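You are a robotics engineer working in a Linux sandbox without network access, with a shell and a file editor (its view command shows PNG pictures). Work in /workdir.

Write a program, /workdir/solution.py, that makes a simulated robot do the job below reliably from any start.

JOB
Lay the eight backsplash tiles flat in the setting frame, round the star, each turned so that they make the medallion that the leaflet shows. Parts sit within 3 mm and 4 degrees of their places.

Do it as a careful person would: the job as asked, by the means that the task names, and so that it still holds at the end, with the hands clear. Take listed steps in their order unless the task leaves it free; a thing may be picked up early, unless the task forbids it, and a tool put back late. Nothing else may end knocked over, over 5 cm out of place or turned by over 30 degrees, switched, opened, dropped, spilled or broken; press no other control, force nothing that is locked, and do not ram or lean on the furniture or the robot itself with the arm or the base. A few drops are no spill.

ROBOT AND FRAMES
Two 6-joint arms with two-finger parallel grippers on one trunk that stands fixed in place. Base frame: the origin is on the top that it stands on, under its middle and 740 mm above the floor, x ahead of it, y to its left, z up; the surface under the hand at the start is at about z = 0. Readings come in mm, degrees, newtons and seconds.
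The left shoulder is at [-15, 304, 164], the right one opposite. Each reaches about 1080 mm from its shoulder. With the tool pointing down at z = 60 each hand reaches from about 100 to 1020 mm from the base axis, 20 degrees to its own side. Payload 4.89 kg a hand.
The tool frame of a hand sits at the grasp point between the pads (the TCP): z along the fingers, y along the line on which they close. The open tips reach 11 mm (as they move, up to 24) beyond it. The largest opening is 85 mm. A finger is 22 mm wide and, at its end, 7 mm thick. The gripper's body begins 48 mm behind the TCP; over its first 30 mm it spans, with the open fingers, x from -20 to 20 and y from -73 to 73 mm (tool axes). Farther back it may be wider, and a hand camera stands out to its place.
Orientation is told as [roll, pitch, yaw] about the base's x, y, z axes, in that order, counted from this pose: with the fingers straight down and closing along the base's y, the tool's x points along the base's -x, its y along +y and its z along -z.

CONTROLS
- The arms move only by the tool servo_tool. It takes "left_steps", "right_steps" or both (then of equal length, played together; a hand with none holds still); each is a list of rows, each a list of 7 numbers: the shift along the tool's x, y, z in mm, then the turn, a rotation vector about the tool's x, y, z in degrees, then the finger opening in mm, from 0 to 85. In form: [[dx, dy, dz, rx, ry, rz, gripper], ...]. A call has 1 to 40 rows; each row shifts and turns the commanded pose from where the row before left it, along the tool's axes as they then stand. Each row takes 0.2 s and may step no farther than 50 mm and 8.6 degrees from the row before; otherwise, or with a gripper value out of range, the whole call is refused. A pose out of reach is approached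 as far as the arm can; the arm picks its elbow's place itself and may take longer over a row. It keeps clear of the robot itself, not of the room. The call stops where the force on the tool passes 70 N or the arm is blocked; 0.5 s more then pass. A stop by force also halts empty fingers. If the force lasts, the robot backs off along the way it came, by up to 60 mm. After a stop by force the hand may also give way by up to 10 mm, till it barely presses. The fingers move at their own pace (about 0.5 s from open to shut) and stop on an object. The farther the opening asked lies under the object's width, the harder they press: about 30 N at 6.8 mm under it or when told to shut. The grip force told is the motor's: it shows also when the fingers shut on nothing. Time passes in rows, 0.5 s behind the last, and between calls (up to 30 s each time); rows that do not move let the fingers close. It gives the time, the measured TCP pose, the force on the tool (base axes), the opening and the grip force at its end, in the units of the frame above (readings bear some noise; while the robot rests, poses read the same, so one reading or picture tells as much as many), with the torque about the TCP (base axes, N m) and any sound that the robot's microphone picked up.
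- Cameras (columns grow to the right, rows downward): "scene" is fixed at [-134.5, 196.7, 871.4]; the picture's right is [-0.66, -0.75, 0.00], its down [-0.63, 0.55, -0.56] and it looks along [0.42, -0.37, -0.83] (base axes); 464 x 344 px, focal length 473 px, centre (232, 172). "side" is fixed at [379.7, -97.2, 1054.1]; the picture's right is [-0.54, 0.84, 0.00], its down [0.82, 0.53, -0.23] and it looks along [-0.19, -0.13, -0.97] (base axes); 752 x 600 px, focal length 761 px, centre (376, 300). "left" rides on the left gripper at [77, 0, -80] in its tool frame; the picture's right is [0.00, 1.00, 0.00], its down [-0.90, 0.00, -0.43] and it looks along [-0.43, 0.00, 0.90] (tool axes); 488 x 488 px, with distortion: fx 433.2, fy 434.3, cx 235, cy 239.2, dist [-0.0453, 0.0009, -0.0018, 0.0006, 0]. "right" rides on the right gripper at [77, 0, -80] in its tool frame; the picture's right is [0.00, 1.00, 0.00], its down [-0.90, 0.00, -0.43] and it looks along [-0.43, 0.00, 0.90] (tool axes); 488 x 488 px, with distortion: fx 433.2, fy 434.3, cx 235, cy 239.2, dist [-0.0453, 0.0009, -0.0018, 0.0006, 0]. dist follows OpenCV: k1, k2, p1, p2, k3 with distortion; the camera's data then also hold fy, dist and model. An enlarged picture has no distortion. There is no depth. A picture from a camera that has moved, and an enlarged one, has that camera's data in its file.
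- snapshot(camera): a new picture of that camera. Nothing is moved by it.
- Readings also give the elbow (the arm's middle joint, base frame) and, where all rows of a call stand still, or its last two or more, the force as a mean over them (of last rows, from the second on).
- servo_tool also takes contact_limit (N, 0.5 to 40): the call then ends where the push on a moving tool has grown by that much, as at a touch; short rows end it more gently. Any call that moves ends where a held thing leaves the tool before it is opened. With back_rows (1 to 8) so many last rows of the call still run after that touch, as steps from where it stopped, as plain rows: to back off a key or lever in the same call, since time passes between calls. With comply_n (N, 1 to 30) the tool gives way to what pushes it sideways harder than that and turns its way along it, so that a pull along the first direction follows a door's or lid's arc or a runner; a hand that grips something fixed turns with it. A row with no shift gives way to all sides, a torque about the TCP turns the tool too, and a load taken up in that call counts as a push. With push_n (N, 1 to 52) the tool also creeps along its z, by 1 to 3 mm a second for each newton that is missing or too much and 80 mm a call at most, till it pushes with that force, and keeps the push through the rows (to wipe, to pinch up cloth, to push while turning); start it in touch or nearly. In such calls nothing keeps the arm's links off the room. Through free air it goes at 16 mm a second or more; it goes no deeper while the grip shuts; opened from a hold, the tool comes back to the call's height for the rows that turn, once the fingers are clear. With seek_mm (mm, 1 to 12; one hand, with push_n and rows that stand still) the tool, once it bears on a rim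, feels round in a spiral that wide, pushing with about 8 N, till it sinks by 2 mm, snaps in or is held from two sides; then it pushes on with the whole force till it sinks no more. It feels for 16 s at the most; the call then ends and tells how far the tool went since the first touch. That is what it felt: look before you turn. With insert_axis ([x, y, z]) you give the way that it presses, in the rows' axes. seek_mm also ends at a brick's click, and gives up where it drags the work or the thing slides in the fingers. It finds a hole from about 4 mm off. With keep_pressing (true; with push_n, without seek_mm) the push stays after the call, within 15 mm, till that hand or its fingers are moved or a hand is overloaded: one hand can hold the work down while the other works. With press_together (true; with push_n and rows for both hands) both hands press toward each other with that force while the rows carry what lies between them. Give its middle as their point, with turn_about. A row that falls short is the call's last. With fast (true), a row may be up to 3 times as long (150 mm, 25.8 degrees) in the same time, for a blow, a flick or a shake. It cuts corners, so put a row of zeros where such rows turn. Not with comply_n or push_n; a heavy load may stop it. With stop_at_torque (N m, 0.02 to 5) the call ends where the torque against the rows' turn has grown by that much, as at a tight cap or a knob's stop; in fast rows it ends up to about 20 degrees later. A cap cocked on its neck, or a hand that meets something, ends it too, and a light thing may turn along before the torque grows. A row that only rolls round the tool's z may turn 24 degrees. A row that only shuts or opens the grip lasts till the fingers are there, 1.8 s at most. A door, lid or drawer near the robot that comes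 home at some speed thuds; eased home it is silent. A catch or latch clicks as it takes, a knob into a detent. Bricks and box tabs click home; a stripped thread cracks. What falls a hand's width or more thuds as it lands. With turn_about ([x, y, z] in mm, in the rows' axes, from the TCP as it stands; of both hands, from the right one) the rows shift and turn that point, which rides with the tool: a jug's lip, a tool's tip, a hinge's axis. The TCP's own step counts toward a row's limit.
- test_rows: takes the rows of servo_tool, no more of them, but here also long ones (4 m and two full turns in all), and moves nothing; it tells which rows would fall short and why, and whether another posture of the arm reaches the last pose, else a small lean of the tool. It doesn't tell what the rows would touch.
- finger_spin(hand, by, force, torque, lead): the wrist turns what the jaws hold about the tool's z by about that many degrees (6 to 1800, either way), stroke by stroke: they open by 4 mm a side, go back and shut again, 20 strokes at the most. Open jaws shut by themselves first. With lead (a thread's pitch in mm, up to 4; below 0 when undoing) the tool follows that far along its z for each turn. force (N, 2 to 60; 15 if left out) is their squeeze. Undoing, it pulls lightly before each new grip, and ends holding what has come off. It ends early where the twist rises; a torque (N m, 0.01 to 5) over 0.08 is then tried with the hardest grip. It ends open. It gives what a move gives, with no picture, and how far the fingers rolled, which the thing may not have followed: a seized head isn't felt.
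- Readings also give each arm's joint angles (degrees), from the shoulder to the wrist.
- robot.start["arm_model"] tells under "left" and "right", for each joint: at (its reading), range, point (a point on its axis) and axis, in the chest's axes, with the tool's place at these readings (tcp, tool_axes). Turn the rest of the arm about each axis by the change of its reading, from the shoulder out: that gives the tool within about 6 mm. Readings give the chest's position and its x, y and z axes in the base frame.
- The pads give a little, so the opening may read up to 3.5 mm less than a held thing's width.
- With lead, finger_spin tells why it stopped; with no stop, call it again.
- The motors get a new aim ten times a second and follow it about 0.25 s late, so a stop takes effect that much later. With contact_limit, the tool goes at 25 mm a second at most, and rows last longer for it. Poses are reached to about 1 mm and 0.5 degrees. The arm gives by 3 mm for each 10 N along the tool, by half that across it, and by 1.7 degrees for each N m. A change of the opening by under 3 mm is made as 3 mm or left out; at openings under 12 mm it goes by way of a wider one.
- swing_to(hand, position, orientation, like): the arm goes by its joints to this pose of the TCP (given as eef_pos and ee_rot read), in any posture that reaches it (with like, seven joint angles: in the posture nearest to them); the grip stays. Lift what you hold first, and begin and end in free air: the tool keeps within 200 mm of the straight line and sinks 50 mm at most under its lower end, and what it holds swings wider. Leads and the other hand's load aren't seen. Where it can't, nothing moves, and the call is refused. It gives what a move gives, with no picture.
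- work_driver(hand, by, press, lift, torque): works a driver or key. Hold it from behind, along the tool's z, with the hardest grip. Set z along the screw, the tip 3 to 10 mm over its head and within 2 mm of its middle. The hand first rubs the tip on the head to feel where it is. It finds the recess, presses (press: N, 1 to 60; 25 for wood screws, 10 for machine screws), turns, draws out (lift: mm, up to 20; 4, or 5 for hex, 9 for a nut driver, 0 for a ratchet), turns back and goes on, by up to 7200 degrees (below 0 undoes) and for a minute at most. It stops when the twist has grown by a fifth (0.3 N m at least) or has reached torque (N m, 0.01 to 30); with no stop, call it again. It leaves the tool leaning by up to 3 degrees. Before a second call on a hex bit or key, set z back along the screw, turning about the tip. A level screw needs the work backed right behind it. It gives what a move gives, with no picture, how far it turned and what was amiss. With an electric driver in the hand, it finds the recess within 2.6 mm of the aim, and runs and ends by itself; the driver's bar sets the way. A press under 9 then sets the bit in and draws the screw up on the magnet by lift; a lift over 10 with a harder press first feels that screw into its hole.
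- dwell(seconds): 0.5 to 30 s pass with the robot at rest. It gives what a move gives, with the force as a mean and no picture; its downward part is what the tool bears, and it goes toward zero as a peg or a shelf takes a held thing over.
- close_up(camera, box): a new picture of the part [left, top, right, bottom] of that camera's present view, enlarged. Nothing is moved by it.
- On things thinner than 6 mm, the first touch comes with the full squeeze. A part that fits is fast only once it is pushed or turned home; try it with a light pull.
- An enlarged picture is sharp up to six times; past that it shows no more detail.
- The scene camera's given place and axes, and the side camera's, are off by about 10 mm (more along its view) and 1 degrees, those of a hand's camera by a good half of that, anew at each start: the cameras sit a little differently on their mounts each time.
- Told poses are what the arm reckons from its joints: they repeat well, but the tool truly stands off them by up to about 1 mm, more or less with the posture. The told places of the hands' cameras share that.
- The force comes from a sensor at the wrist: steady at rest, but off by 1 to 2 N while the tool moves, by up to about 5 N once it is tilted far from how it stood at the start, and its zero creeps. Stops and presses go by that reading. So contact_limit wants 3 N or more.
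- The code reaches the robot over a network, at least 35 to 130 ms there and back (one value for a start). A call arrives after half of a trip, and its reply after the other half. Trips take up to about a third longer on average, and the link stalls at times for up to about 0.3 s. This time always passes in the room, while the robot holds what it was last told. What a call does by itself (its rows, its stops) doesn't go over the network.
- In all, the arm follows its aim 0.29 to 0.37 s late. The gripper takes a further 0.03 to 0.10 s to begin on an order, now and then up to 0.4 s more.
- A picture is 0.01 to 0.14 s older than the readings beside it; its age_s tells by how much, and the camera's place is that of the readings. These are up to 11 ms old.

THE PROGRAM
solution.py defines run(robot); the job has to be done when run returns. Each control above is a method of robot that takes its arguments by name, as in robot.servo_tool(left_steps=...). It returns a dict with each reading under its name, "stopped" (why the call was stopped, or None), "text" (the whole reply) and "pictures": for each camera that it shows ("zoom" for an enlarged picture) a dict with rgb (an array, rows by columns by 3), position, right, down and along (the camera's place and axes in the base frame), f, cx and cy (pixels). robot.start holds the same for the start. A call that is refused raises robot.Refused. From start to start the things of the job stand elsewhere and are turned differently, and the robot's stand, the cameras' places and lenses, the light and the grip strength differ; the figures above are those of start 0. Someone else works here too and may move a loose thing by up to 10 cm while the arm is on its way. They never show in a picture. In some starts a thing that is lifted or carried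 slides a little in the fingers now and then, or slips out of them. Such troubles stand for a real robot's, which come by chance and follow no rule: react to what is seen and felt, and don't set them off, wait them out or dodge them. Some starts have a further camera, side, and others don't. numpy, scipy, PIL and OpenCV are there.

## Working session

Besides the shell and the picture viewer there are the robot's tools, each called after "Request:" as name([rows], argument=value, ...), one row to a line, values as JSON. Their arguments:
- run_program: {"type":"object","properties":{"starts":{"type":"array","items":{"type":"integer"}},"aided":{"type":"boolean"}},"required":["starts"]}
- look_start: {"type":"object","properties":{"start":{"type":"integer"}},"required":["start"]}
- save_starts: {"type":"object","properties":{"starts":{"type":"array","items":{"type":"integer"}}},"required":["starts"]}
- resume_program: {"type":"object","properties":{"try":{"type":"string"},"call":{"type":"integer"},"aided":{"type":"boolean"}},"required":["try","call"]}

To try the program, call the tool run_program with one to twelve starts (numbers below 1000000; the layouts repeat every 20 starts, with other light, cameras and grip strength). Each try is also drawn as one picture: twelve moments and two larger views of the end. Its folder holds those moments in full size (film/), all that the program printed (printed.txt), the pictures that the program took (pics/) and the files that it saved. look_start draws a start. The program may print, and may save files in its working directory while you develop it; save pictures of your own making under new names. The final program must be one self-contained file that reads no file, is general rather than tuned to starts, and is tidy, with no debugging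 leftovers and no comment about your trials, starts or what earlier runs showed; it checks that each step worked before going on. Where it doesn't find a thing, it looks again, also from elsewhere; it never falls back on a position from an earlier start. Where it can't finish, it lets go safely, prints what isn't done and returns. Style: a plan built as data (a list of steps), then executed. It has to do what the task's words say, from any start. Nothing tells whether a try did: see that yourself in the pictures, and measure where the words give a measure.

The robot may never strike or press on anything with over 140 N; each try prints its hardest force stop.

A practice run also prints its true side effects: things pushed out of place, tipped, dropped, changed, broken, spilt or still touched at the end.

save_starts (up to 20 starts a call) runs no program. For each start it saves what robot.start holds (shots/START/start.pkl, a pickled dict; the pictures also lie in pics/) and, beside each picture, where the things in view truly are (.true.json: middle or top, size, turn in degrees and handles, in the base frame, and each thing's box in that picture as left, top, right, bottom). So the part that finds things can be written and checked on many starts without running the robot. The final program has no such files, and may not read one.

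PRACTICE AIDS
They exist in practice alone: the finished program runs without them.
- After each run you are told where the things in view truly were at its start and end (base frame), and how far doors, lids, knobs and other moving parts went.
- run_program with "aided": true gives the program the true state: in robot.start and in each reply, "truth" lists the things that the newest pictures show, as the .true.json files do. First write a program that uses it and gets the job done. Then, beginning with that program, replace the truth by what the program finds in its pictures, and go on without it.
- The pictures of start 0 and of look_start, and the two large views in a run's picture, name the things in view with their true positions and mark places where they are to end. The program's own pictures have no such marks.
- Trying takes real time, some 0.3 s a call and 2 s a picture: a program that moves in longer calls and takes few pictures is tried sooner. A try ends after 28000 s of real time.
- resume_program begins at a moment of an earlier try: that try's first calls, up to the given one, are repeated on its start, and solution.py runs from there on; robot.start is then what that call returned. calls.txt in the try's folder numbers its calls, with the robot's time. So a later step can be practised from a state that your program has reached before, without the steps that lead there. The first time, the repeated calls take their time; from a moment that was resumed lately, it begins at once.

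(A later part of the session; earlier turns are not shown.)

```bash
cd /workdir; ls; ls dev runs; wc -l dev/p*.py; cat dev/build.sh; cat dev/p0_head.py; cat dev/p1_vision.py
```

```text
dev
pics
runs
shots
solution.py
start0
dev:
base.py
build.sh
cal0.pkl
fitshape.py
frames.json
full.py
mont.py
p0_head.py
p1_vision.py
p2_arm.py
p3_job.py
reachsum.py
rect.py
rect2.py
t1.py
t2.py
t3.py
t4.py
t5.py
t6.py
truth.json

runs:
002_start5
003_start0
004_start0
005_start18
006_start0
   75 dev/p0_head.py
  264 dev/p1_vision.py
  249 dev/p2_arm.py
  425 dev/p3_job.py
 1013 total
#!/bin/bash
cd /workdir; cat dev/p0_head.py dev/p1_vision.py dev/p2_arm.py dev/p3_job.py > dev/full.py
if [ "$1" = final ]; then grep -v '# DEV$' dev/full.py | python3 -c "
import sys,re; print(re.sub(r'\n{4,}','\n\n\n',sys.stdin.read()),end='')" > solution.py; else cp dev/full.py solution.py; fi
python3 -c "import ast;ast.parse(open('solution.py').read())"
"""Lays the eight backsplash tiles round the star, as the leaflet shows: petals first, then corners.

Lengths are in mm and angles in degrees, in the base frame. A pose is a 4 x 4 matrix.
"""
import itertools
from dataclasses import dataclass

import cv2
import numpy as np
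from scipy.optimize import least_squares
from scipy.spatial.transform import Rotation

TILE, THICK = 52.0, 12.0                 # a tile's side and thickness
PITCH, FRAME_HALF = 56.6, 104.0          # from pocket to pocket; from the star to the frame's edge
FLOOR_Z, RIB_Z, FACE_Z = 15.0, 19.6, 27.0  # a pocket's floor, the ribs' tops, a laid tile's face
SHEET_WIDTH, SHEET_HEIGHT, SHEET_SLOPE = 420.0, 297.0, 63.0  # the leaflet on its stand


# ---------------------------------------------------------------- poses

def pose(position=(0, 0, 0), rotation=np.eye(3)):
    T = np.eye(4)
    T[:3, :3], T[:3, 3] = rotation, position
    return T


def turn(axes, angles):
    return Rotation.from_euler(axes, angles, degrees=True).as_matrix()


def flat_pose(x, y, z, yaw):
    return pose((x, y, z), turn("z", yaw))


def small_pose(v):
    """The pose of a shift v[:3] and a rotation vector v[3:]."""
    return pose(v[:3], Rotation.from_rotvec(v[3:], degrees=True).as_matrix())


def shifted(T, shift):
    return pose(T[:3, 3] + shift, T[:3, :3])


def apply(T, points):
    return points @ T[:3, :3].T + T[:3, 3]


def inv(T):
    return pose(-T[:3, :3].T @ T[:3, 3], T[:3, :3].T)


def wrap(angle):
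    return (angle + 180.0) % 360.0 - 180.0


def yaw_of(T):
    return np.degrees(np.arctan2(T[1, 0] - T[0, 1], T[0, 0] + T[1, 1]))


def tilt_of(T):
    return np.degrees(np.arccos(min(1.0, abs(T[2, 2]))))


def apart(A, B):
    """The level distance between two poses."""
    return float(np.linalg.norm(A[:2, 3] - B[:2, 3]))


def angle_between(A, B):
    return np.degrees(Rotation.from_matrix(A[:3, :3].T @ B[:3, :3]).magnitude())


def log(*a): print("  ", *[np.round(x, 2) if isinstance(x, (float, np.floating, np.ndarray)) else x for x in a])  # DEV
def show(T): return "None" if T is None else "(%.1f %.1f %.1f yaw %.1f tilt %.1f)" % (*T[:3, 3], yaw_of(T), tilt_of(T))  # DEV


# ---------------------------------------------------------------- the tiles' designs

CREAM, BLUE, RED = (212, 208, 190), (40, 66, 120), (178, 72, 42)
GREEN, YELLOW = (56, 104, 62), (210, 174, 50)


def disc(x, y, radius):
    a = np.linspace(0, 2 * np.pi, 360, endpoint=False)
    return np.column_stack([x + radius * np.cos(a), y + radius * np.sin(a)])


def teardrop(direction, base, tip, half_width):
    t = np.linspace(0, 1, 60)
    along, across = base + (tip - base) * t, half_width * np.sin(np.pi * t ** 0.75)
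    outline = np.column_stack([np.r_[along, along[::-1]], np.r_[across, -across[::-1]]])
    return outline @ turn("z", direction)[:2, :2].T


def ring(x, y, ground):
    return [(disc(x, y, 68.7), GREEN), (disc(x, y, 62.45), YELLOW), (disc(x, y, 60.65), ground)]


class Design:
    """A tile's face: its picture, and points on its colour edges with their normals and contrasts."""
    HALF, SCALE = 44, 8

    def __init__(self, ground, shapes, symmetry=360):
        self.symmetry = symmetry
        size = 2 * self.HALF * self.SCALE
        face = np.full((size, size, 3), ground, np.uint8)
        for outline, colour in shapes:
            cv2.fillPoly(face, [np.round(self.pixels(outline) * 16).astype(np.int32)], colour, shift=4)
        self.picture = face.astype(np.float32)
        points, normals = np.concatenate([self.along(outline) for outline, _ in shapes], axis=1)
        contrast = self.colour(points + 0.5 * normals) - self.colour(points - 0.5 * normals)
        keep = (np.abs(points).max(1) < TILE / 2 - 1.5) & contrast.any(1)
        self.points, self.normals = (np.column_stack([v[keep], np.zeros(keep.sum())]) for v in (points, normals))
        self.contrast = contrast[keep] / np.linalg.norm(contrast[keep], axis=1, keepdims=True)

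    def pixels(self, points):
        return (points + self.HALF) * self.SCALE - 0.5

    def colour(self, points):
        column, row = np.clip(np.round(self.pixels(points)).astype(int), 0, len(self.picture) - 1).T
        return self.picture[row, column]

    @staticmethod
    def along(outline, spacing=1.2):
        closed = np.vstack([outline, outline[:1]])
        length = np.r_[0, np.cumsum(np.linalg.norm(np.diff(closed, axis=0), axis=1))]
        s = np.linspace(0, length[-1], int(length[-1] / spacing), endpoint=False)
        before, here, after = (np.column_stack([np.interp(s + d, length, c, period=length[-1]) for c in closed.T])
                               for d in (-0.7, 0, 0.7))
        tangent = after - before
        chord = np.linalg.norm(tangent, axis=1, keepdims=True)
        smooth = chord[:, 0] > 1.36
        return np.array([here[smooth], (tangent[:, ::-1] * [1, -1] / np.maximum(chord, 1e-6))[smooth]])


# Unturned, a petal tile belongs at the star's +y side and a corner tile at its (-x, +y) corner.
DESIGNS = {
    "petal": Design(CREAM, ring(0, -TILE, CREAM) + [(teardrop(90, -24.9, 8.2, 11.8), RED),
                                                    (teardrop(90, -22.6, -5.1, 4.0), CREAM)]),
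    "corner": Design(BLUE, ring(TILE, -TILE, BLUE) + [(teardrop(135, -34.7, -14.25, 4.8), CREAM),
                                                      (disc(-12.15, 12.15, 7.15), CREAM)]),
    "star": Design(YELLOW, [(teardrop(a, 4.75, 31.4, 4.67), BLUE) for a in range(45, 360, 90)]
                   + [(teardrop(a, 3.1, 24.45, 5.2), RED) for a in range(0, 360, 90)]
                   + [(disc(0, 0, 5.7), CREAM)], symmetry=90),
}
POCKET_OF = {"petal": (0, PITCH, 0), "corner": (-PITCH, PITCH, 0)}


# ---------------------------------------------------------------- seeing

class View:
    """A picture and its camera; mount corrects the told place of that camera."""

    def __init__(self, picture, mount=np.eye(4)):
        self.rgb = cv2.GaussianBlur(np.asarray(picture["rgb"], np.float32), (0, 0), 0.6)
        axes = np.column_stack([picture["right"], picture["down"], picture["along"]])
        self.told = pose(picture["position"], Rotation.from_matrix(axes).as_matrix())
        self.camera = self.told @ mount
        self.focal = np.array([picture["f"], picture.get("fy", picture["f"])])
        self.centre = np.array([picture["cx"], picture["cy"]])
        self.dist = picture.get("dist", np.zeros(5))

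    def project(self, points, camera=None):
        local = apply(inv(self.camera if camera is None else camera), points)
        x, y = np.moveaxis(np.clip(local[..., :2] / np.maximum(local[..., 2:], 1.0), -1.5, 1.5), -1, 0)
        k1, k2, p1, p2, k3 = self.dist
        r2 = x * x + y * y
        radial = 1 + r2 * (k1 + r2 * (k2 + r2 * k3))
        bent = [x * radial + 2 * p1 * x * y + p2 * (r2 + 2 * x * x), y * radial + p1 * (r2 + 2 * y * y) + 2 * p2 * x * y]
        return np.stack(bent, -1) * self.focal + self.centre

    def inside(self, pixels):
        return ((pixels > 1) & (pixels < np.array(self.rgb.shape[1::-1]) - 2)).all(-1)

    def sample(self, points, blur=0.0):
        """The colours at a grid of points, and which of them lie in the picture."""
        pixels = self.project(points).astype(np.float32)
        rgb = cv2.GaussianBlur(self.rgb, (0, 0), blur) if blur > 0.3 else self.rgb
        return cv2.remap(rgb, pixels, None, cv2.INTER_CUBIC, borderMode=cv2.BORDER_REPLICATE), self.inside(pixels)

    def pixel_size(self, point):
        return np.linalg.norm(point - self.camera[:3, 3]) / self.focal[0]


@dataclass(eq=False)
class Tile:
    kind: str
    pose: np.ndarray        # of the middle of its face
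    support: float = 0.0    # the share of its design's edges that the picture bears out
    edges: tuple = None


def find_edges(view, design, T, reach):
    """Where the design's edges show, up to reach beside where pose T puts them."""
    steps = np.linspace(-reach, reach, 25)
    points, normals = apply(T, design.points), design.normals @ T[:3, :3].T
    colours, seen = view.sample(points[:, None] + steps[:, None] * normals[:, None])
    change = np.gradient(colours, axis=1)
    slope = np.einsum("nsc,nc->ns", change, design.contrast)
    rows, best = np.arange(len(slope)), slope[:, 1:-1].argmax(1) + 1
    a, b, c = (slope[rows, best + d] for d in (-1, 0, 1))
    step = steps[1] - steps[0]
    offset = steps[best] + step * 0.5 * (a - c) / np.minimum(a - 2 * b + c, -1e-6)
    good = (seen.all(1) & (b >= a) & (b >= c) & (b * view.pixel_size(T[:3, 3]) / step > 4.0)
            & (b > 0.75 * np.linalg.norm(change[rows, best], axis=1)))
    found = points + offset[:, None] * normals
    pixels = view.project(found)
    tangent = view.project(found + 0.5 * np.cross(normals, T[:3, 2])) - pixels
    across = tangent[:, ::-1] * [1, -1] / np.maximum(np.linalg.norm(tangent, axis=1, keepdims=True), 1e-9)
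    return design.points[good], pixels[good], across[good], design.contrast[good].mean(1)


def edge_errors(view, edges, T, camera=None):
    """In pixels, less the part that comes from light colours spreading over dark ones."""
    points, pixels, across, lighter = edges
    errors = ((view.project(apply(T, points), camera) - pixels) * across).sum(1)
    return errors - lighter * (np.clip(errors, -1, 1) @ lighter) / (lighter @ lighter + 1)


def fit_tile(view, kind, T, level=True, reach=4.0):
    """Fits a tile's pose to the picture: level at the height of T, or else freely."""
    design, size = DESIGNS[kind], view.pixel_size(T[:3, 3])
    free = [0, 1, 5] if level else list(range(6))

    def moved(x):
        v = np.zeros(6)
        v[free] = x
        return T @ small_pose(v)

    for span in (reach, reach / 2, reach / 4, 0, 0):
        edges = find_edges(view, design, T, max(span, 2.5 * size))
        if len(edges[0]) < 25:
            return Tile(kind, T)
        T = moved(least_squares(lambda x: np.r_[edge_errors(view, edges, moved(x)), 0.02 * x], np.zeros(len(free)),
                                loss="cauchy", f_scale=max(0.4, 0.25 * span / size), max_nfev=15).x)
    support = (np.abs(edge_errors(view, edges, T)) < max(0.7, 0.3 / size)).sum() / len(design.points)
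    return Tile(kind, T, support, edges)


def detail(picture):
    """A picture's local pattern at an even strength, so that shade and glare count little."""
    pattern = picture - cv2.GaussianBlur(picture, (0, 0), 2.0)
    return pattern / np.sqrt(cv2.GaussianBlur((pattern ** 2).sum(-1), (0, 0), 3.0) + 60)[..., None]


def make_stencils(design):
    """The middle of the design at every ten degrees."""
    blurred = cv2.GaussianBlur(design.picture, (0, 0), 0.55 * CELL * design.SCALE)
    axis = np.arange(-20, 21) * CELL
    grid = np.stack(np.meshgrid(axis, axis), -1)
    rim = slice(20 - SPAN, 21 + SPAN)
    stencils = []
    for yaw in range(0, design.symmetry, 10):
        pixels = design.pixels(grid @ turn("z", yaw)[:2, :2]).astype(np.float32)
        cells = detail(cv2.remap(blurred, pixels, None, cv2.INTER_LINEAR, borderMode=cv2.BORDER_REPLICATE))
        cells = cells[rim, rim] * WINDOW[..., None]
        stencils.append((yaw, cells / np.linalg.norm(cells)))
    return stencils


CELL, SPAN = 2.0, 12
WINDOW = (np.hypot(*np.mgrid[-SPAN:SPAN + 1, -SPAN:SPAN + 1]) <= SPAN).astype(np.float32)
STENCILS = {kind: make_stencils(design) for kind, design in DESIGNS.items()}


def match_tiles(view, kinds, z, box, least=0.45):
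    """Rough poses of what resembles such tiles at height z in the box (x0, y0, x1, y1), the best first."""
    xs, ys = np.arange(box[0] - 30, box[2] + 31, CELL), np.arange(box[1] - 30, box[3] + 31, CELL)
    grid = np.stack([*np.meshgrid(xs, ys), np.full((len(ys), len(xs)), z)], -1)
    rows, columns = np.nonzero(view.inside(view.project(grid)))
    if not len(rows) or min(np.ptp(rows), np.ptp(columns)) <= 2 * SPAN:
        return []
    middle = grid[rows, columns].mean(0)
    grid = grid[rows.min():rows.max() + 1, columns.min():columns.max() + 1]
    colours, seen = view.sample(grid, blur=0.45 * CELL / view.pixel_size(middle))
    picture = detail(colours) * seen[..., None]
    options = [(kind, yaw, stencil) for kind in kinds for yaw, stencil in STENCILS[kind]]
    scores = np.array([cv2.matchTemplate(picture, stencil, cv2.TM_CCORR) for _, _, stencil in options])
    best = scores.max(0) / np.sqrt(cv2.matchTemplate((picture ** 2).sum(-1), WINDOW, cv2.TM_CCORR) + 10)
    matches = []
    while best.max() > least and len(matches) < 20:
        row, column = np.unravel_index(best.argmax(), best.shape)
        kind, yaw, _ = options[scores[:, row, column].argmax()]
        matches.append(Tile(kind, flat_pose(*grid[row + SPAN, column + SPAN], yaw), best[row, column]))
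        cv2.circle(best, (int(column), int(row)), 8, 0, -1)
    return matches


def fit_mount(views, stars):
    """The hand camera's mount and the star's pose that agree best with several views, and the misfit in pixels."""
    def unpack(x):
        return small_pose(x[:6]), flat_pose(x[6], x[7], FACE_Z, x[8])

    def errors(x):
        mount, star = unpack(x)
        return np.concatenate([edge_errors(v, s.edges, star, v.told @ mount) for v, s in zip(views, stars)])

    first = np.r_[np.zeros(6), stars[0].pose[:2, 3], yaw_of(stars[0].pose)]
    x = least_squares(lambda x: np.r_[errors(x), x[:6] * [.3, .3, .3, 3, 3, 3]], first, loss="soft_l1").x
    return *unpack(x), float(np.median(np.abs(errors(x))))


def find_tiles(view, z, box, kinds=tuple(POCKET_OF)):
    """The tiles that show in the box with their faces at about height z."""
    tiles = []
    for match in match_tiles(view, kinds, z, box):
        if all(apart(match.pose, tile.pose) > 25 for tile in tiles):
            tile = fit_tile(view, match.kind, match.pose)
            if 0.3 < tile.support < 0.75:
                tile = max(tile, fit_tile(view, tile.kind, tile.pose, level=False), key=lambda t: t.support)
            if tile.support > 0.6 and abs(tile.pose[2, 3] - z) < 30 and tilt_of(tile.pose) < 35:
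                tiles.append(tile)
    return tiles


def find_leaflet(views):
    """The leaflet's pose, from where its white foot meets the table; None if it doesn't show."""
    xs, ys = np.arange(300, 700, 3.0), np.arange(-720, 520, 3.0)
    grid = np.stack([*np.meshgrid(xs, ys), np.zeros((len(ys), len(xs)))], -1)
    votes = np.zeros(grid.shape[:2], np.float32)
    for view in views:
        colours, seen = view.sample(grid, blur=1.0)
        paleness = np.clip((colours[..., 2] / (colours[..., 0] + 1) - 0.7) * 10, -1, 1)
        votes += paleness * seen * (colours.max(-1) > 70)
    votes = np.clip(votes, -1, 1)
    best, half = (0.55, None), SHEET_WIDTH / 2
    cells = np.stack(np.meshgrid(np.arange(-55, 56) * 3.0, np.arange(-88, 89) * 3.0), -1)
    for yaw in np.arange(-35.0, 35.1, 1.0):
        depth, side = np.moveaxis(cells @ turn("z", yaw)[:2, :2], -1, 0)
        foot, table, beside = (depth > 0) & (depth < 9), (depth < 0) & (depth > -12), np.abs(side) - half
        parts = [(foot & (beside < 0), 0.3), (table & (beside < 0), -0.3),
                 (foot & (beside < 0) & (beside > -35), 0.2), (foot & (beside > 0) & (beside < 35), -0.2)]
        stencil = sum(mask * weight / mask.sum() for mask, weight in parts).astype(np.float32)
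        scores = cv2.filter2D(votes, -1, stencil, borderType=cv2.BORDER_CONSTANT)
        if scores.max() > best[0]:
            best = scores.max(), flat_pose(*grid[np.unravel_index(scores.argmax(), scores.shape)], yaw)
    log("leaflet", best[0], show(best[1]))  # DEV
    return best[1]
```

```bash
cd /workdir; cat dev/p2_arm.py
```

```text
# ---------------------------------------------------------------- the arms' shape
# A stance is the tool's (x, y, z, roll, pitch, yaw). A ball is (x, y, z, radius).

SIDE = {"left": 1, "right": -1}
OTHER = {"left": "right", "right": "left"}
DOWN = np.diag([-1.0, 1.0, -1.0])
SHOULDER_Z, UPPER_ARM, FOREARM, SIDEWAYS, WRIST, HAND = 164.0, 425.0, 392.0, 134.0, 100.0, 242.0
FINGER_BALLS = [(0, s * y, z, r) for s in (-1, 1) for y, z, r in ((38, 6, 12), (42, -18, 14))]
HAND_BALLS = np.array(FINGER_BALLS + [(0, s * 50, z, 22) for s in (-1, 1) for z in (-42, -66)]
                      + [(0, 0, -75, 32), (84, 0, -92, 30), (50, 0, -116, 20)]
                      + [(0, 0, z, 42) for z in range(-110, -270, -31)], float)


def tool_pose(stance):
    return pose(stance[:3], turn("xyz", stance[3:]) @ DOWN)


def stance_of(T):
    return np.r_[T[:3, 3], Rotation.from_matrix(T[:3, :3] @ DOWN).as_euler("xyz", degrees=True)]


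def tip_reach(opening):
    """How far the fingertips stand out beyond the tool's point."""
    return float(np.interp(opening, [0, 30, 52, 60, 70, 85], [24.4, 23.8, 21.0, 19.4, 16.8, 11.5]))


def arm_base(hand):
    return np.array([60.0, 420.0 * SIDE[hand], SHOULDER_Z])


def chain(a, b, radius, count):
    """Balls from a to b."""
    centres = np.linspace(a, b, count, axis=-2, dtype=float)
    return np.concatenate([centres, np.full(centres.shape[:-1] + (1,), radius)], -1)


def base_balls(hand):
    x, y, _ = arm_base(hand)
    return np.vstack([[x, y, 5, 76], chain((x, y, 45), (x, y, 175), 60, 6)])


POST_BALLS = np.vstack([chain((0, 0, 10), (0, 0, 40), 48, 2), chain((-90, 0, 95), (30, 0, 95), 32, 6),
                        chain((0, 0, 110), (-172, 0, 840), 19, 30)])


class Posture:
    """Where an arm's parts are at each of several stances, with the elbow up."""

    def __init__(self, hand, stances):
        stances = np.atleast_2d(stances)
        side, base, up = SIDE[hand], arm_base(hand), np.array([0, 0, 1.0])
        R = turn("xyz", stances[:, 3:]) @ DOWN
        wrist = stances[:, :3] - HAND * R[:, :, 2]
        radius = np.maximum(np.linalg.norm((wrist - base)[:, :2], axis=1), SIDEWAYS + 1)
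        azimuth = np.arctan2(wrist[:, 1] - base[1], wrist[:, 0] - base[0]) + side * np.arcsin(SIDEWAYS / radius)
        ahead = np.column_stack([np.cos(azimuth), np.sin(azimuth), 0 * azimuth])
        inward = side * np.cross(ahead, up)
        link = side * np.cross(inward, R[:, :, 2])
        link /= np.linalg.norm(link, axis=1, keepdims=True)
        end = wrist - WRIST * link - SIDEWAYS * inward
        span = np.linalg.norm(end - base, axis=1)
        rise = (np.arctan2(end[:, 2] - base[2], ((end - base) * ahead).sum(1))
                + np.arccos(np.clip((UPPER_ARM ** 2 + span ** 2 - FOREARM ** 2) / (2 * UPPER_ARM * span), -1, 1)))
        elbow = base + UPPER_ARM * (np.cos(rise)[:, None] * ahead + np.sin(rise)[:, None] * up)
        self.azimuth = np.degrees(azimuth)
        self.twist = np.degrees(np.arctan2((link * R[:, :, 1]).sum(1), -(link * R[:, :, 0]).sum(1)))
        self.in_reach = (span > 135) & (span < UPPER_ARM + FOREARM - 12) & (np.abs(self.twist) < 170)
        centres = stances[:, None, :3] + np.einsum("nij,kj->nki", R, HAND_BALLS[:, :3])
        radii = np.broadcast_to(HAND_BALLS[:, 3:], centres.shape[:2] + (1,))
        self.hand = np.concatenate([np.concatenate([centres, radii], -1),
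                                    chain(wrist + 20 * link, wrist - (WRIST + 10) * link, 42, 5),
                                    chain(end - 20 * inward, end + 100 * inward, 42, 4)], 1)
        self.forearm = np.concatenate([chain(elbow, end, 42, 10), chain(elbow, elbow + 150 * inward, 60, 4)], 1)
        self.upper_arm = np.concatenate([chain(base + 138 * inward, elbow + 138 * inward, 48, 12),
                                         chain(base + 60 * inward, base + 150 * inward, 60, 4)], 1)
        self.balls = np.concatenate([self.hand, self.forearm, self.upper_arm], 1)


def gap(a, b):
    """The least room between two sets of balls, at each stance."""
    a, b = a[..., :, None, :], b[..., None, :, :]
    return (np.sqrt(((a[..., :3] - b[..., :3]) ** 2).sum(-1)) - a[..., 3] - b[..., 3]).min((-1, -2))


def gap_to_leaflet(balls, leaflet):
    """The leaflet's pose lies mid-way along its foot, with x toward its stand."""
    x, y, z = np.moveaxis(apply(inv(leaflet), balls[..., :3]), -1, 0)
    sine, cosine = np.sin(np.radians(SHEET_SLOPE)), np.cos(np.radians(SHEET_SLOPE))
    up_sheet = x * cosine + z * sine
    front = np.where(up_sheet > SHEET_HEIGHT, np.maximum(z - SHEET_HEIGHT * sine, 0), 0)
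    front = np.maximum(front, z * cosine - x * sine)
    return (np.hypot(front, np.maximum(np.abs(y) - SHEET_WIDTH / 2, 0)) - balls[..., 3]).min(-1)


def round_base(hand, outward, reach, z, pitch=0.0):
    """The stance with the arm swung outward by that angle and the tool that far ahead of the shoulder."""
    side = SIDE[hand]
    x, y, _ = arm_base(hand) + turn("z", side * outward) @ [reach, -side * SIDEWAYS, 0]
    return np.array([x, y, z, 0, pitch, side * outward])


def unwound(hand, stance):
    """The same stance, with its yaw counted as the wrist has to turn."""
    azimuth = Posture(hand, stance).azimuth[0]
    return np.r_[stance[:5], azimuth + wrap(stance[5] - azimuth)]


def path_through(stances, step):
    """Stances at most one row apart, on straight lines through the given ones; the first is left out."""
    legs = []
    for a, b in zip(stances, stances[1:]):
        count = int(max(np.linalg.norm((b - a)[:3]) / step, np.abs((b - a)[3:]).sum() / 8.0)) + 1
        legs.append(np.linspace(a, b, count + 1)[1:])
    return np.concatenate(legs)


HIGH_Z = 380.0  # a tool this high passes over the leaflet
HUBS = list(itertools.product((190, 270, 350), range(-500, 300, 130)))
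SWING = {hand: [round_base(hand, a, 400, HIGH_Z) for a in range(0, 150, 15)] + [round_base(hand, 150, 460, HIGH_Z)]
         for hand in SIDE}
PARKED_BALLS = {hand: np.vstack([Posture(hand, SWING[hand][-1]).balls[0], base_balls(hand)]) for hand in SIDE}


# ---------------------------------------------------------------- moving

class Trouble(Exception):
    """Something didn't go as meant."""


class Arms:
    """One hand works at a time, while the other arm is swung back out of its way."""

    def __init__(self, robot):
        self.robot, self.reading = robot, robot.start
        self.hand = "right"
        self.opening = dict.fromkeys(SIDE, 85.0)
        self.leaflet = None

    @property
    def stance(self):
        return unwound(self.hand, np.r_[self.reading[f"{self.hand}_eef_pos"], self.reading[f"{self.hand}_ee_rot"]])

    @property
    def tool(self):
        return tool_pose(self.stance)

    @property
    def width(self):
        return self.reading[f"{self.hand}_gripper_width"]

    def rows(self, path):
        poses = [self.tool] + [tool_pose(stance) for stance in path]
        steps = (inv(a) @ b for a, b in zip(poses, poses[1:]))
        return [[*map(float, T[:3, 3]), *map(float, Rotation.from_matrix(T[:3, :3]).as_rotvec(degrees=True)),
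                 float(self.opening[self.hand])] for T in steps]

    def play(self, path, **options):
        """Runs along the path and tells why it stopped short, if it did."""
        rows = self.rows(path)
        for first in range(0, len(rows), 40):
            self.reading = self.robot.servo_tool(**{f"{self.hand}_steps": rows[first:first + 40]}, **options)
            if self.reading["stopped"]:
                return self.reading["stopped"]
        return None

    def follow(self, path):
        stopped = self.play([*path, path[-1]])
        if stopped or np.linalg.norm(self.stance[:3] - path[-1][:3]) > 6:
            raise Trouble(stopped or "the hand fell short")

    def line_to(self, T, step):
        return path_through([self.stance, unwound(self.hand, stance_of(T))], step)

    def rise(self, height, step=15):
        self.follow(self.line_to(shifted(self.tool, (0, 0, height)), step))

    def feel_to(self, T, step=3):
        """Goes toward T until it touches something, and tells whether it did."""
        return bool(self.play(self.line_to(T, step), contact_limit=4))

    def set_fingers(self, opening):
        self.opening[self.hand] = opening
        self.play([self.stance])

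    def swing(self, stances):
        self.follow(path_through([self.stance, *stances], 45))

    def make_room(self):
        """From wherever the hands start: both go up, the left arm swings back and the right stands ready."""
        for self.hand in SIDE:
            self.rise(max(0.0, HIGH_Z - self.stance[2]), 40)
        self.hand = "left"
        self.swing([stance for stance in SWING["left"] if stance[5] >= Posture("left", self.stance).azimuth[0]])
        self.hand = "right"
        self.swing([stance for stance in SWING["right"][::-1]
                    if stance[5] >= min(0.0, Posture("right", self.stance).azimuth[0])])

    def use(self, hand):
        if hand != self.hand:
            self.go(SWING[self.hand][0])
            self.swing(SWING[self.hand][1:])
            self.hand = hand
            self.swing(SWING[hand][-2::-1])

    def room(self, hand, stances):
        """By how much the arm keeps more than its due distance from everything, at each stance."""
        p = Posture(hand, stances)
        spare = [gap(p.hand, p.upper_arm) - 45, gap(p.hand, base_balls(hand)) - 30, gap(p.balls, POST_BALLS) - 6,
                 gap(p.balls, PARKED_BALLS[OTHER[hand]]) - 22, np.where(p.in_reach, np.inf, -np.inf),
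                 (p.hand[..., 2] - p.hand[..., 3])[:, len(FINGER_BALLS):].min(1) - FACE_Z]
        if self.leaflet is not None:
            spare.append(gap_to_leaflet(p.balls, self.leaflet) - 12)
        return np.min(spare, axis=0)

    def route(self, start, goal, vias, step=40, cost=len):
        """The cheapest clear path between two stances by way of up to two of the vias, or None."""
        start, goal = unwound(self.hand, start), unwound(self.hand, goal)
        least = min(0.0, *(self.room(self.hand, [start, goal]) - 1))
        z = max(start[2], goal[2])
        vias = [via for via in vias if self.room(self.hand, [np.r_[via, z, end[3:]] for end in (start, goal)]).max() > 0]
        paths = []
        for stops in itertools.chain(*(itertools.permutations(vias, count) for count in range(3))):
            for turned in range(len(stops) + 1):
                middle = [np.r_[via, z, (goal if i >= turned else start)[3:]] for i, via in enumerate(stops)]
                paths.append(path_through([start, *middle, goal], step))
        return next((path for path in sorted(paths, key=cost)[:300] if self.room(self.hand, path).min() >= least), None)

    def way_to(self, goal):
        direct = self.route(self.stance, goal, [])
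        return direct if direct is not None else self.route(self.stance, goal, HUBS)

    def passes(self, *paths):
        """Whether the robot itself finds these paths, one after the other, within reach."""
        stride = sum(map(len, paths)) // (40 - len(paths)) + 1
        rows = self.rows([stance for path in paths for stance in path[::-stride][::-1]])
        return "every row is in reach" in self.robot.test_rows(**{f"{self.hand}_steps": rows})["text"]

    def try_go(self, goal):
        path = self.way_to(goal) if self.room(self.hand, goal)[0] >= 0 else None
        if path is None or not self.passes(path):
            return False
        self.follow(path)
        return True

    def go(self, goal):
        if not self.try_go(goal):
            raise Trouble("no clear way for the hand")
```

```bash
cd /workdir; cat dev/p3_job.py
```

```text
# ---------------------------------------------------------------- the job

TABLE_BOX = (-20, -640, 640, 440)
CAMERA_IN_TOOL, CAMERA_PITCH = np.array([77.0, 0, -80]), 25.4
LOOK_RISE = 45.0     # the hand looks at a tile from this far above its grip
SQUEEZE = 44.0       # the opening asked for while a tile is held
LEANS = (0, 15, -15, 25, -25, 35, 45)


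def looking_at(point, distance, yaw, slant=0.0):
    """The stance whose camera sees the point from that far, slanted by that angle off the plumb line."""
    R = turn("xyz", (0, CAMERA_PITCH + slant, yaw)) @ DOWN
    camera = np.asarray(point) + turn("yz", (slant, yaw)) @ [0, 0, distance]
    return stance_of(pose(camera - R @ CAMERA_IN_TOOL, R))


def grip_pose(quarter, lean, depth, slide):
    """The tool's pose on a tile's face, with the fingers' lowest edge that far down its sides."""
    R = turn("y", lean) @ DOWN
    tip = np.array([slide - 6 * np.sign(lean), 0, 11 * abs(np.sin(np.radians(lean))) - depth])
    return flat_pose(0, 0, 0, 90 * quarter) @ pose(tip - tip_reach(TILE) * R[:, 2], R)


@dataclass(eq=False)
class Move:
    """One way to take a tile and put it down again: in a pocket, or else on the table."""
    hand: str
    tile: Tile
    grip: np.ndarray
    opening: float
    cost: float
    goal: np.ndarray = None
    pocket: tuple = None


class Job:
    def __init__(self, robot):
        self.robot, self.arms = robot, Arms(robot)
        self.mounts, self.stars = {}, {}   # for each hand: its camera's mount, and the star as it measures it
        self.loose, self.laid = [], set()

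    # ------------------------------------------------------------ what is where

    def star(self, hand=None):
        return self.stars.get(hand or self.arms.hand, next(iter(self.stars.values())))

    def pocket_pose(self, pocket, hand=None):
        kind, quarter = pocket
        return self.star(hand) @ flat_pose(0, 0, 0, 90 * quarter) @ pose(POCKET_OF[kind])

    def open_pockets(self, kind):
        return [(kind, quarter) for quarter in range(4) if (kind, quarter) not in self.laid]

    def off_frame(self, points):
        """How far points lie outside the frame's edge."""
        return np.abs(apply(inv(self.star()), points)[..., :2]).max(-1) - FRAME_HALF

    def heights(self, points, but=None):
        """The height of whatever lies at the points, leaving out one tile."""
        outside = self.off_frame(points)
        top = np.select([outside < 1.5 * PITCH + 3 - FRAME_HALF, outside < 1], [RIB_Z, FLOOR_Z], 0.0)
        faces = [self.star(), *map(self.pocket_pose, self.laid), *(t.pose for t in self.loose if t is not but)]
        for face in faces:
            level = face[2, 3] - (points[:, :2] - face[:2, 3]) @ face[:2, 2] / face[2, 2]
            local = apply(inv(face), np.column_stack([points[:, :2], level]))
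            top = np.where(np.abs(local[:, :2]).max(1) < TILE / 2 + 1, np.maximum(top, level), top)
        return top

    def carry_z(self, but):
        """The height of a carried tile's face: low, but clear of everything on the table."""
        tops = [t.pose[2, 3] + 37 * np.sin(np.radians(tilt_of(t.pose))) for t in self.loose if t is not but]
        return max([FACE_Z] + tops) + THICK + 6

    def seated(self, tile, pocket):
        target = self.pocket_pose(pocket)
        return (tile.kind == pocket[0] and apart(tile.pose, target) < 2.0 and angle_between(tile.pose, target) < 3.0
                and abs(tile.pose[2, 3] - FACE_Z) < 1.5)

    def note(self, tile):
        """Puts a tile on the map, in place of what was thought to lie there."""
        self.loose = [t for t in self.loose if apart(t.pose, tile.pose) > (40 if t.kind == tile.kind else 12)] + [tile]

    def forget(self, tile):
        self.loose = [t for t in self.loose if t is not tile]

    # ------------------------------------------------------------ looking

    def view(self):
        hand = self.arms.hand
        return View(self.robot.snapshot(camera=hand)["pictures"][hand], self.mounts.get(hand, np.eye(4)))

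    def scan(self, view):
        """Notes the loose tiles that a picture shows, on the table and on the frame."""
        x, y, _ = self.star()[:3, 3]
        on_frame = find_tiles(view, RIB_Z + THICK, (x - 140, y - 140, x + 140, y + 140))
        on_table = find_tiles(view, THICK, TABLE_BOX)
        tiles = [t for t in on_frame if self.off_frame(t.pose[:3, 3]) < 10]
        tiles += [t for t in on_table if self.off_frame(t.pose[:3, 3]) > 0 and all(apart(t.pose, u.pose) > 30 for u in tiles)]
        for tile in tiles:
            foot = np.r_[tile.pose[:2, 3], 0, 0][None]
            if (gap_to_leaflet(foot, self.arms.leaflet) > 10
                    and all(apart(tile.pose, self.pocket_pose(p)) > 8 for p in self.laid)):
                self.note(tile)
                log("seen", tile.kind, show(tile.pose), tile.support)  # DEV

    def measure(self, view, tile):
        """The tile's exact pose from close by, or None if the picture doesn't show it there."""
        x, y, z = tile.pose[:3, 3]
        found = fit_tile(view, tile.kind, tile.pose, level=False)
        if found.support < 0.75:
            matches = [m for dz in (0, -10, 10) for m in match_tiles(view, [tile.kind], z + dz, (x - 25, y - 25, x + 25, y + 25))[:1]]
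            found = max([found] + [fit_tile(view, m.kind, m.pose, level=False) for m in matches], key=lambda t: t.support)
        log("measure", tile.kind, show(found.pose), found.support)  # DEV
        if found.support < 0.55:
            return None
        if abs(found.pose[2, 3] - THICK) < 3 and tilt_of(found.pose) < 5:
            return fit_tile(view, tile.kind, flat_pose(*found.pose[:2, 3], THICK, yaw_of(found.pose)))
        return found

    def views_of(self, point, distance, slants=(0,)):
        """Pictures of a point from whichever sides the hand can get to, the nearest first."""
        now = self.arms.stance[5]
        for slant, offset in itertools.product(slants, (0, 70, -70, 140, -140)):
            if self.arms.try_go(looking_at(point, distance, now + offset, slant)):
                yield self.view()

    def survey(self):
        """Finds the leaflet and the frame from above, then the tiles."""
        self.arms.make_room()
        views, stars = [], []
        for x, y, slant in [(x, y, slant) for x, slant in ((300, 0), (380, -12), (220, 12)) for y in (-430, -130, 170)]:
            if self.arms.try_go(looking_at((x, y, 0), 500, 0, slant)):
                views.append(self.view())
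                stars += find_tiles(views[-1], FACE_Z, TABLE_BOX, ["star"])
            if y > 0:
                self.arms.leaflet = find_leaflet(views)
                if self.arms.leaflet is not None and stars:
                    break
        else:
            raise Trouble("the frame or the leaflet isn't to be seen")
        self.calibrate(max(stars, key=lambda star: star.support).pose)
        for view in views:
            view.camera = view.told @ self.mounts[self.arms.hand]
        leaflet = find_leaflet(views)
        self.arms.leaflet = self.arms.leaflet if leaflet is None else leaflet
        for view in views:
            self.scan(view)

    def calibrate(self, star):
        """Measures the working hand's camera, and the frame with it, by looking at the star from all round."""
        x, y, _ = star[:3, 3]
        ahead = Posture(self.arms.hand, np.r_[x, y, 70, 0, 0, 0]).azimuth[0]
        views, stars = [], []
        for z, twist, shift in ((170, -30, 30), (70, -135, 0), (70, -45, 0), (70, 45, 0), (70, 135, 0), (170, 60, -30),
                                (120, 0, 0), (120, -90, 0), (120, 90, 0)):
            if len(views) < 6 and self.arms.try_go(np.r_[x, y + shift, z, 0, 0, ahead + twist]):
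                view = self.view()
                for match in match_tiles(view, ["star"], FACE_Z, (x - 25, y - 25, x + 25, y + 25))[:1]:
                    yaw = yaw_of(star) + wrap(4 * (yaw_of(match.pose) - yaw_of(star))) / 4
                    found = fit_tile(view, "star", flat_pose(*match.pose[:3, 3], yaw), level=False)
                    if found.support > 0.55:
                        views.append(view)
                        stars.append(found)
        mount, star, misfit = fit_mount(views, stars) if len(views) >= 4 else (None, None, np.inf)
        if misfit > 1.5:
            raise Trouble("the hand's camera couldn't be measured")
        self.mounts[self.arms.hand], self.stars[self.arms.hand] = mount, star
        log("calibrated", self.arms.hand, len(views), mount[:3, 3], Rotation.from_matrix(mount[:3, :3]).as_rotvec(degrees=True), show(star), misfit)  # DEV

    def use(self, hand):
        self.arms.use(hand)
        if hand not in self.mounts:
            self.calibrate(self.star())

    def missing(self, kind):
        return len(self.open_pockets(kind)) - sum(tile.kind == kind for tile in self.loose)

    def search(self, kind, near=None):
        """Looks for tiles of a kind that aren't on the map: near a place first, then all over with either hand."""
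        if near is not None:
            for view in itertools.islice(self.views_of((*near[:2, 3], 0), 330, (0, 15, -15)), 3):
                self.scan(view)
                if self.missing(kind) <= 0:
                    return
        places = [(170, -330), (230, -500), (420, -400), (280, -130), (120, -60), (170, 240), (380, 200)]
        for hand in (self.arms.hand, OTHER[self.arms.hand]):
            self.use(hand)
            for (x, y), slants in itertools.product(places, [(15, 30, 0)]):
                for view in itertools.islice(self.views_of((x, y, 0), 400, slants), 2):
                    self.scan(view)
                    if self.missing(kind) <= 0:
                        return

    # ------------------------------------------------------------ choosing

    def finger_room(self, tile, grip, opening):
        """Whether the fingers can come down beside a tile."""
        points = np.array([(x, side * y, tip_reach(TILE)) for x in (-12, -6, 0, 6, 12) for side in (-1, 1)
                           for y in np.linspace(TILE / 2 + 1, opening / 2 + 8, 4)])
        points = apply(tile.pose @ grip, points)
        return (points[:, 2] - self.heights(points, but=tile)).min() > 0.5

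    def grips(self, hand, tile, leans):
        """The ways in which a hand can take a tile."""
        for lean, quarter in itertools.product(leans, range(4)):
            lengthwise = tile.kind == "petal" and quarter % 2 == 1  # a grip that leaves the way into the pocket free
            depths = (9.5,) if lean else (6.0 if lengthwise else 4.5, 3.5)
            for depth, slide, opening in itertools.product(depths, (0, 8, -8), (64.0, 58.0)):
                grip = grip_pose(quarter, lean, depth, slide)
                if self.finger_room(tile, grip, opening):
                    room = self.room_at(hand, tile.pose @ grip)
                    if room >= 0:
                        cost = (abs(lean) + abs(slide) + 20 * (depth < 4) + 10 * (opening < 60) + max(0, 12 - room)
                                + 25 * (tile.kind == "petal" and not lengthwise and not lean)
                                + 40 * (hand != self.arms.hand))
                        yield Move(hand, tile, grip, opening, cost)
                    break

    def room_at(self, hand, tool):
        return self.arms.room(hand, [stance_of(shifted(tool, (0, 0, rise))) for rise in (0, LOOK_RISE)]).min()

    def pocket_is_free(self, pocket, but):
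        axis = np.linspace(-TILE / 2 - 8, TILE / 2 + 8, 9)
        points = apply(self.pocket_pose(pocket), np.array([(x, y, 0) for x in axis for y in axis]))
        inner = apply(self.pocket_pose(pocket), np.array([(x, y, 0) for x in axis[1:-1] for y in axis[1:-1]]) * 0.95)
        return self.heights(points, but).max() < FACE_Z + 2 and self.heights(inner, but).max() <= RIB_Z

    def layings(self, tile, but):
        """The ways to take a tile straight to a pocket."""
        pockets = [p for p in self.open_pockets(tile.kind) if self.pocket_is_free(p, but)]
        for hand in SIDE:
            for move, pocket in itertools.product(self.grips(hand, tile, (0,)), pockets):
                goal = self.pocket_pose(pocket, hand)
                room = self.room_at(hand, goal @ move.grip)
                if room >= 0:
                    start, end = (unwound(hand, stance_of(T @ move.grip)) for T in (tile.pose, goal))
                    cost = move.cost + max(0, 12 - room) + apart(tile.pose, goal) / 10 + abs(end[5] - start[5]) / 15
                    yield Move(hand, tile, move.grip, move.opening, cost, goal, pocket)

    def shifts(self, tile):
        """The ways to take a tile to a free spot on the table, from where it can go to a pocket."""
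        spots = [flat_pose(x, y, THICK, yaw_of(tile.pose)) for x in range(150, 440, 25) for y in range(-520, 280, 25)]
        spots = [T for T in spots if self.off_frame(T[:3, 3]) > 50
                 and all(apart(T, t.pose) > 88 for t in self.loose if t is not tile) and apart(T, tile.pose) > 30]
        spots.sort(key=lambda T: apart(T, tile.pose))
        for move in sorted((m for hand in SIDE for m in self.grips(hand, tile, LEANS)), key=lambda m: m.cost):
            goals = (T @ flat_pose(0, 0, 0, yaw) for T in spots for yaw in (0, 45, -45))
            goals = (T for T in goals if self.room_at(move.hand, T @ move.grip) >= 5
                     and any(m.cost < 150 and self.room_at(m.hand, T @ m.grip) > 10
                             for m in self.layings(Tile(tile.kind, T), tile)))
            for goal in itertools.islice(goals, 1):
                yield Move(move.hand, tile, move.grip, move.opening, move.cost, goal)

    def moves(self, kind):
        """The ways to get on with a kind of tile, the best first."""
        tiles = [tile for tile in self.loose if tile.kind == kind]
        in_the_way = [tile for tile in self.loose if self.off_frame(tile.pose[:3, 3]) < 0]
        for group in (in_the_way, tiles):
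            yield from sorted((m for t in group if t.kind == kind for m in self.layings(t, t)), key=lambda m: m.cost)
            for tile in group:
                yield from self.shifts(tile)

    def carry_path(self, start, move):
        """A low path to above the move's goal that keeps beside the frame and the other tiles where it can."""
        def cost(path):
            others = [t.pose[:2, 3] for t in self.loose if t is not move.tile]
            over_tiles = sum((np.linalg.norm(path[:, :2] - place, axis=1) < 55).sum() for place in others)
            return len(path) + 4 * (self.off_frame(path[:, :3]) < 25).sum() + 1.5 * over_tiles

        round_frame = [apply(self.star(), np.array([x, y, 0]) * (FRAME_HALF + 35))[:2]
                       for x, y in itertools.product((-1, -0.4, 0.4, 1), repeat=2) if max(abs(x), abs(y)) == 1]
        above = shifted(move.goal, (0, 0, self.carry_z(move.tile) - move.goal[2, 3])) @ move.grip
        path = self.arms.route(start, stance_of(above), round_frame, 25, cost)
        return path if path is not None else self.arms.route(start, stance_of(above), HUBS, 25, cost)

    def lift_height(self, tile):
        sag = 37 * np.sin(np.radians(tilt_of(tile.pose)))
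        return max(self.carry_z(tile) + sag - tile.pose[2, 3], 8.0)

    def approach(self, kind):
        """Brings a hand over the tile of the best move that the robot can make from end to end."""
        for move in itertools.islice(self.moves(kind), 40):
            self.use(move.hand)
            grasp = move.tile.pose @ move.grip
            lifted = stance_of(shifted(grasp, (0, 0, self.lift_height(move.tile))))
            way = self.arms.way_to(stance_of(shifted(grasp, (0, 0, LOOK_RISE))))
            carry = None if way is None else self.carry_path(lifted, move)
            if carry is not None and self.arms.passes(way, [stance_of(grasp)], [lifted], carry,
                                                      [stance_of(move.goal @ move.grip)]):
                if move.pocket:
                    move.goal = self.pocket_pose(move.pocket)
                log("MOVE", move.hand, move.tile.kind, show(move.tile.pose), "tool", stance_of(grasp), move.opening, "to", move.pocket, show(move.goal), move.cost, "t", self.arms.reading["time_s"])  # DEV
                self.arms.opening[move.hand] = move.opening
                self.arms.follow(way)
                return move
            log("refused", move.hand, stance_of(grasp), way is not None, carry is not None)  # DEV
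        raise Trouble(f"no way to take a {kind} tile")

    # ------------------------------------------------------------ handling

    def confirm(self, move):
        """Measures the move's tile from close by, and tells whether the move still fits it."""
        expected, view = move.tile, self.view()
        self.forget(expected)
        tile = self.measure(view, expected)
        self.scan(view)
        if tile is None:
            self.search(expected.kind, expected.pose)
            return False
        self.note(tile)
        move.tile = tile
        return (np.linalg.norm(tile.pose[:3, 3] - expected.pose[:3, 3]) < 8 and angle_between(tile.pose, expected.pose) < 6
                and self.finger_room(tile, move.grip, move.opening))

    def holding(self):
        return abs(self.arms.width - TILE) < 4.5

    def take(self, move):
        grasp = move.tile.pose @ move.grip
        self.arms.follow(self.arms.line_to(shifted(grasp, (0, 0, 22)), 15))
        if self.arms.feel_to(grasp, 5):
            raise Trouble("the fingers met something beside the tile")
        self.arms.set_fingers(SQUEEZE)
        if not self.holding():
            raise Trouble("the fingers didn't close on the tile")
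        self.arms.rise(self.lift_height(move.tile), 10)
        self.forget(move.tile)

    def regard_held(self, move):
        """Measures how the tile really sits in the fingers, and gives its pose."""
        if not self.holding():
            raise Trouble("the tile slipped out")
        view, expected = self.view(), self.arms.tool @ inv(move.grip)
        tile = self.measure(view, Tile(move.tile.kind, expected))
        if tile is not None:
            face = tile.pose
            if tilt_of(inv(expected) @ face) < 2.5:
                face = expected @ flat_pose(*(inv(expected) @ face)[:3, 3], yaw_of(inv(expected) @ face))
            log("held change", show(inv(expected) @ face), self.arms.width)  # DEV
            move.grip = inv(face) @ self.arms.tool
        return self.arms.tool @ inv(move.grip)

    def carry(self, move):
        self.regard_held(move)
        path = self.carry_path(self.arms.stance, move)
        if path is None:
            raise Trouble("no clear way for the tile")
        self.arms.follow(path)

    def put(self, move):
        """Lowers the tile until it or a finger rests, and lets go if it then lies true."""
        slack = 1.3 if move.pocket else 6.0
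        for _ in range(4):
            face = self.regard_held(move)
            self.arms.follow(self.arms.line_to(shifted(move.goal, (0, 0, max(face[2, 3], FACE_Z + 10) - move.goal[2, 3])) @ move.grip, 10))
            self.arms.feel_to(shifted(move.goal, (0, 0, -2)) @ move.grip)
            face = self.regard_held(move)
            log("down", show(inv(move.goal) @ face), self.arms.reading["stopped"] is not None)  # DEV
            if apart(face, move.goal) < slack and face[2, 3] - move.goal[2, 3] < 8:
                break
            self.arms.rise(10, 5)
        else:
            raise Trouble("the tile wouldn't go down true")
        self.arms.set_fingers(62.0)
        self.arms.rise(40, 10)

    def check(self, kind, goal, pocket):
        """Looks at a tile that was let go, and notes it as laid or as loose."""
        tile = self.measure(self.view(), Tile(kind, goal))
        if tile is None:
            self.search(kind, goal)
        elif pocket and self.seated(tile, pocket):
            self.laid.add(pocket)
        else:
            self.note(tile)
        if tile is not None: log("CHECK", pocket, pocket in self.laid, show(inv(goal) @ tile.pose))  # DEV

    def let_go(self):
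        """Sets down whatever the hand still holds, right where it is, and lifts the hand clear."""
        if self.holding():
            self.arms.feel_to(shifted(self.arms.tool, (0, 0, THICK + 12 - self.arms.stance[2])), 5)
        self.arms.set_fingers(64.0)
        self.arms.play(self.arms.line_to(shifted(self.arms.tool, (0, 0, max(10.0, 90 - self.arms.stance[2]))), 15))

    def lay(self, kind, count):
        """Works until that many tiles of the kind lie in their pockets."""
        for _ in range(12):
            if 4 - len(self.open_pockets(kind)) >= count:
                return
            if not any(tile.kind == kind for tile in self.loose):
                self.search(kind)
            move = self.approach(kind)
            if not self.confirm(move):
                continue
            try:
                self.take(move)
                self.carry(move)
                self.put(move)
                self.check(move.tile.kind, move.goal, move.pocket)
            except Trouble as trouble:
                print(f"{trouble}; looking again")
                log("at", self.arms.stance, self.arms.width, "t", self.arms.reading["time_s"])  # DEV
                self.forget(move.tile)
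                self.let_go()
                self.search(move.tile.kind, self.arms.tool)
        raise Trouble(f"{kind} tile {count} couldn't be laid")

    def withdraw(self):
        self.arms.opening[self.arms.hand] = 85.0
        self.arms.go(SWING[self.arms.hand][0])


def run(robot):
    job = Job(robot)
    plan = [(job.survey,)]
    plan += [(job.lay, kind, count) for kind in ("petal", "corner") for count in range(1, 5)]
    plan += [(job.withdraw,)]
    try:
        for step, *arguments in plan:
            step(*arguments)
        print("All eight tiles lie in their pockets.")
    except (Trouble, robot.Refused) as trouble:
        job.let_go()
        print(f"Not finished: {trouble}.")
```

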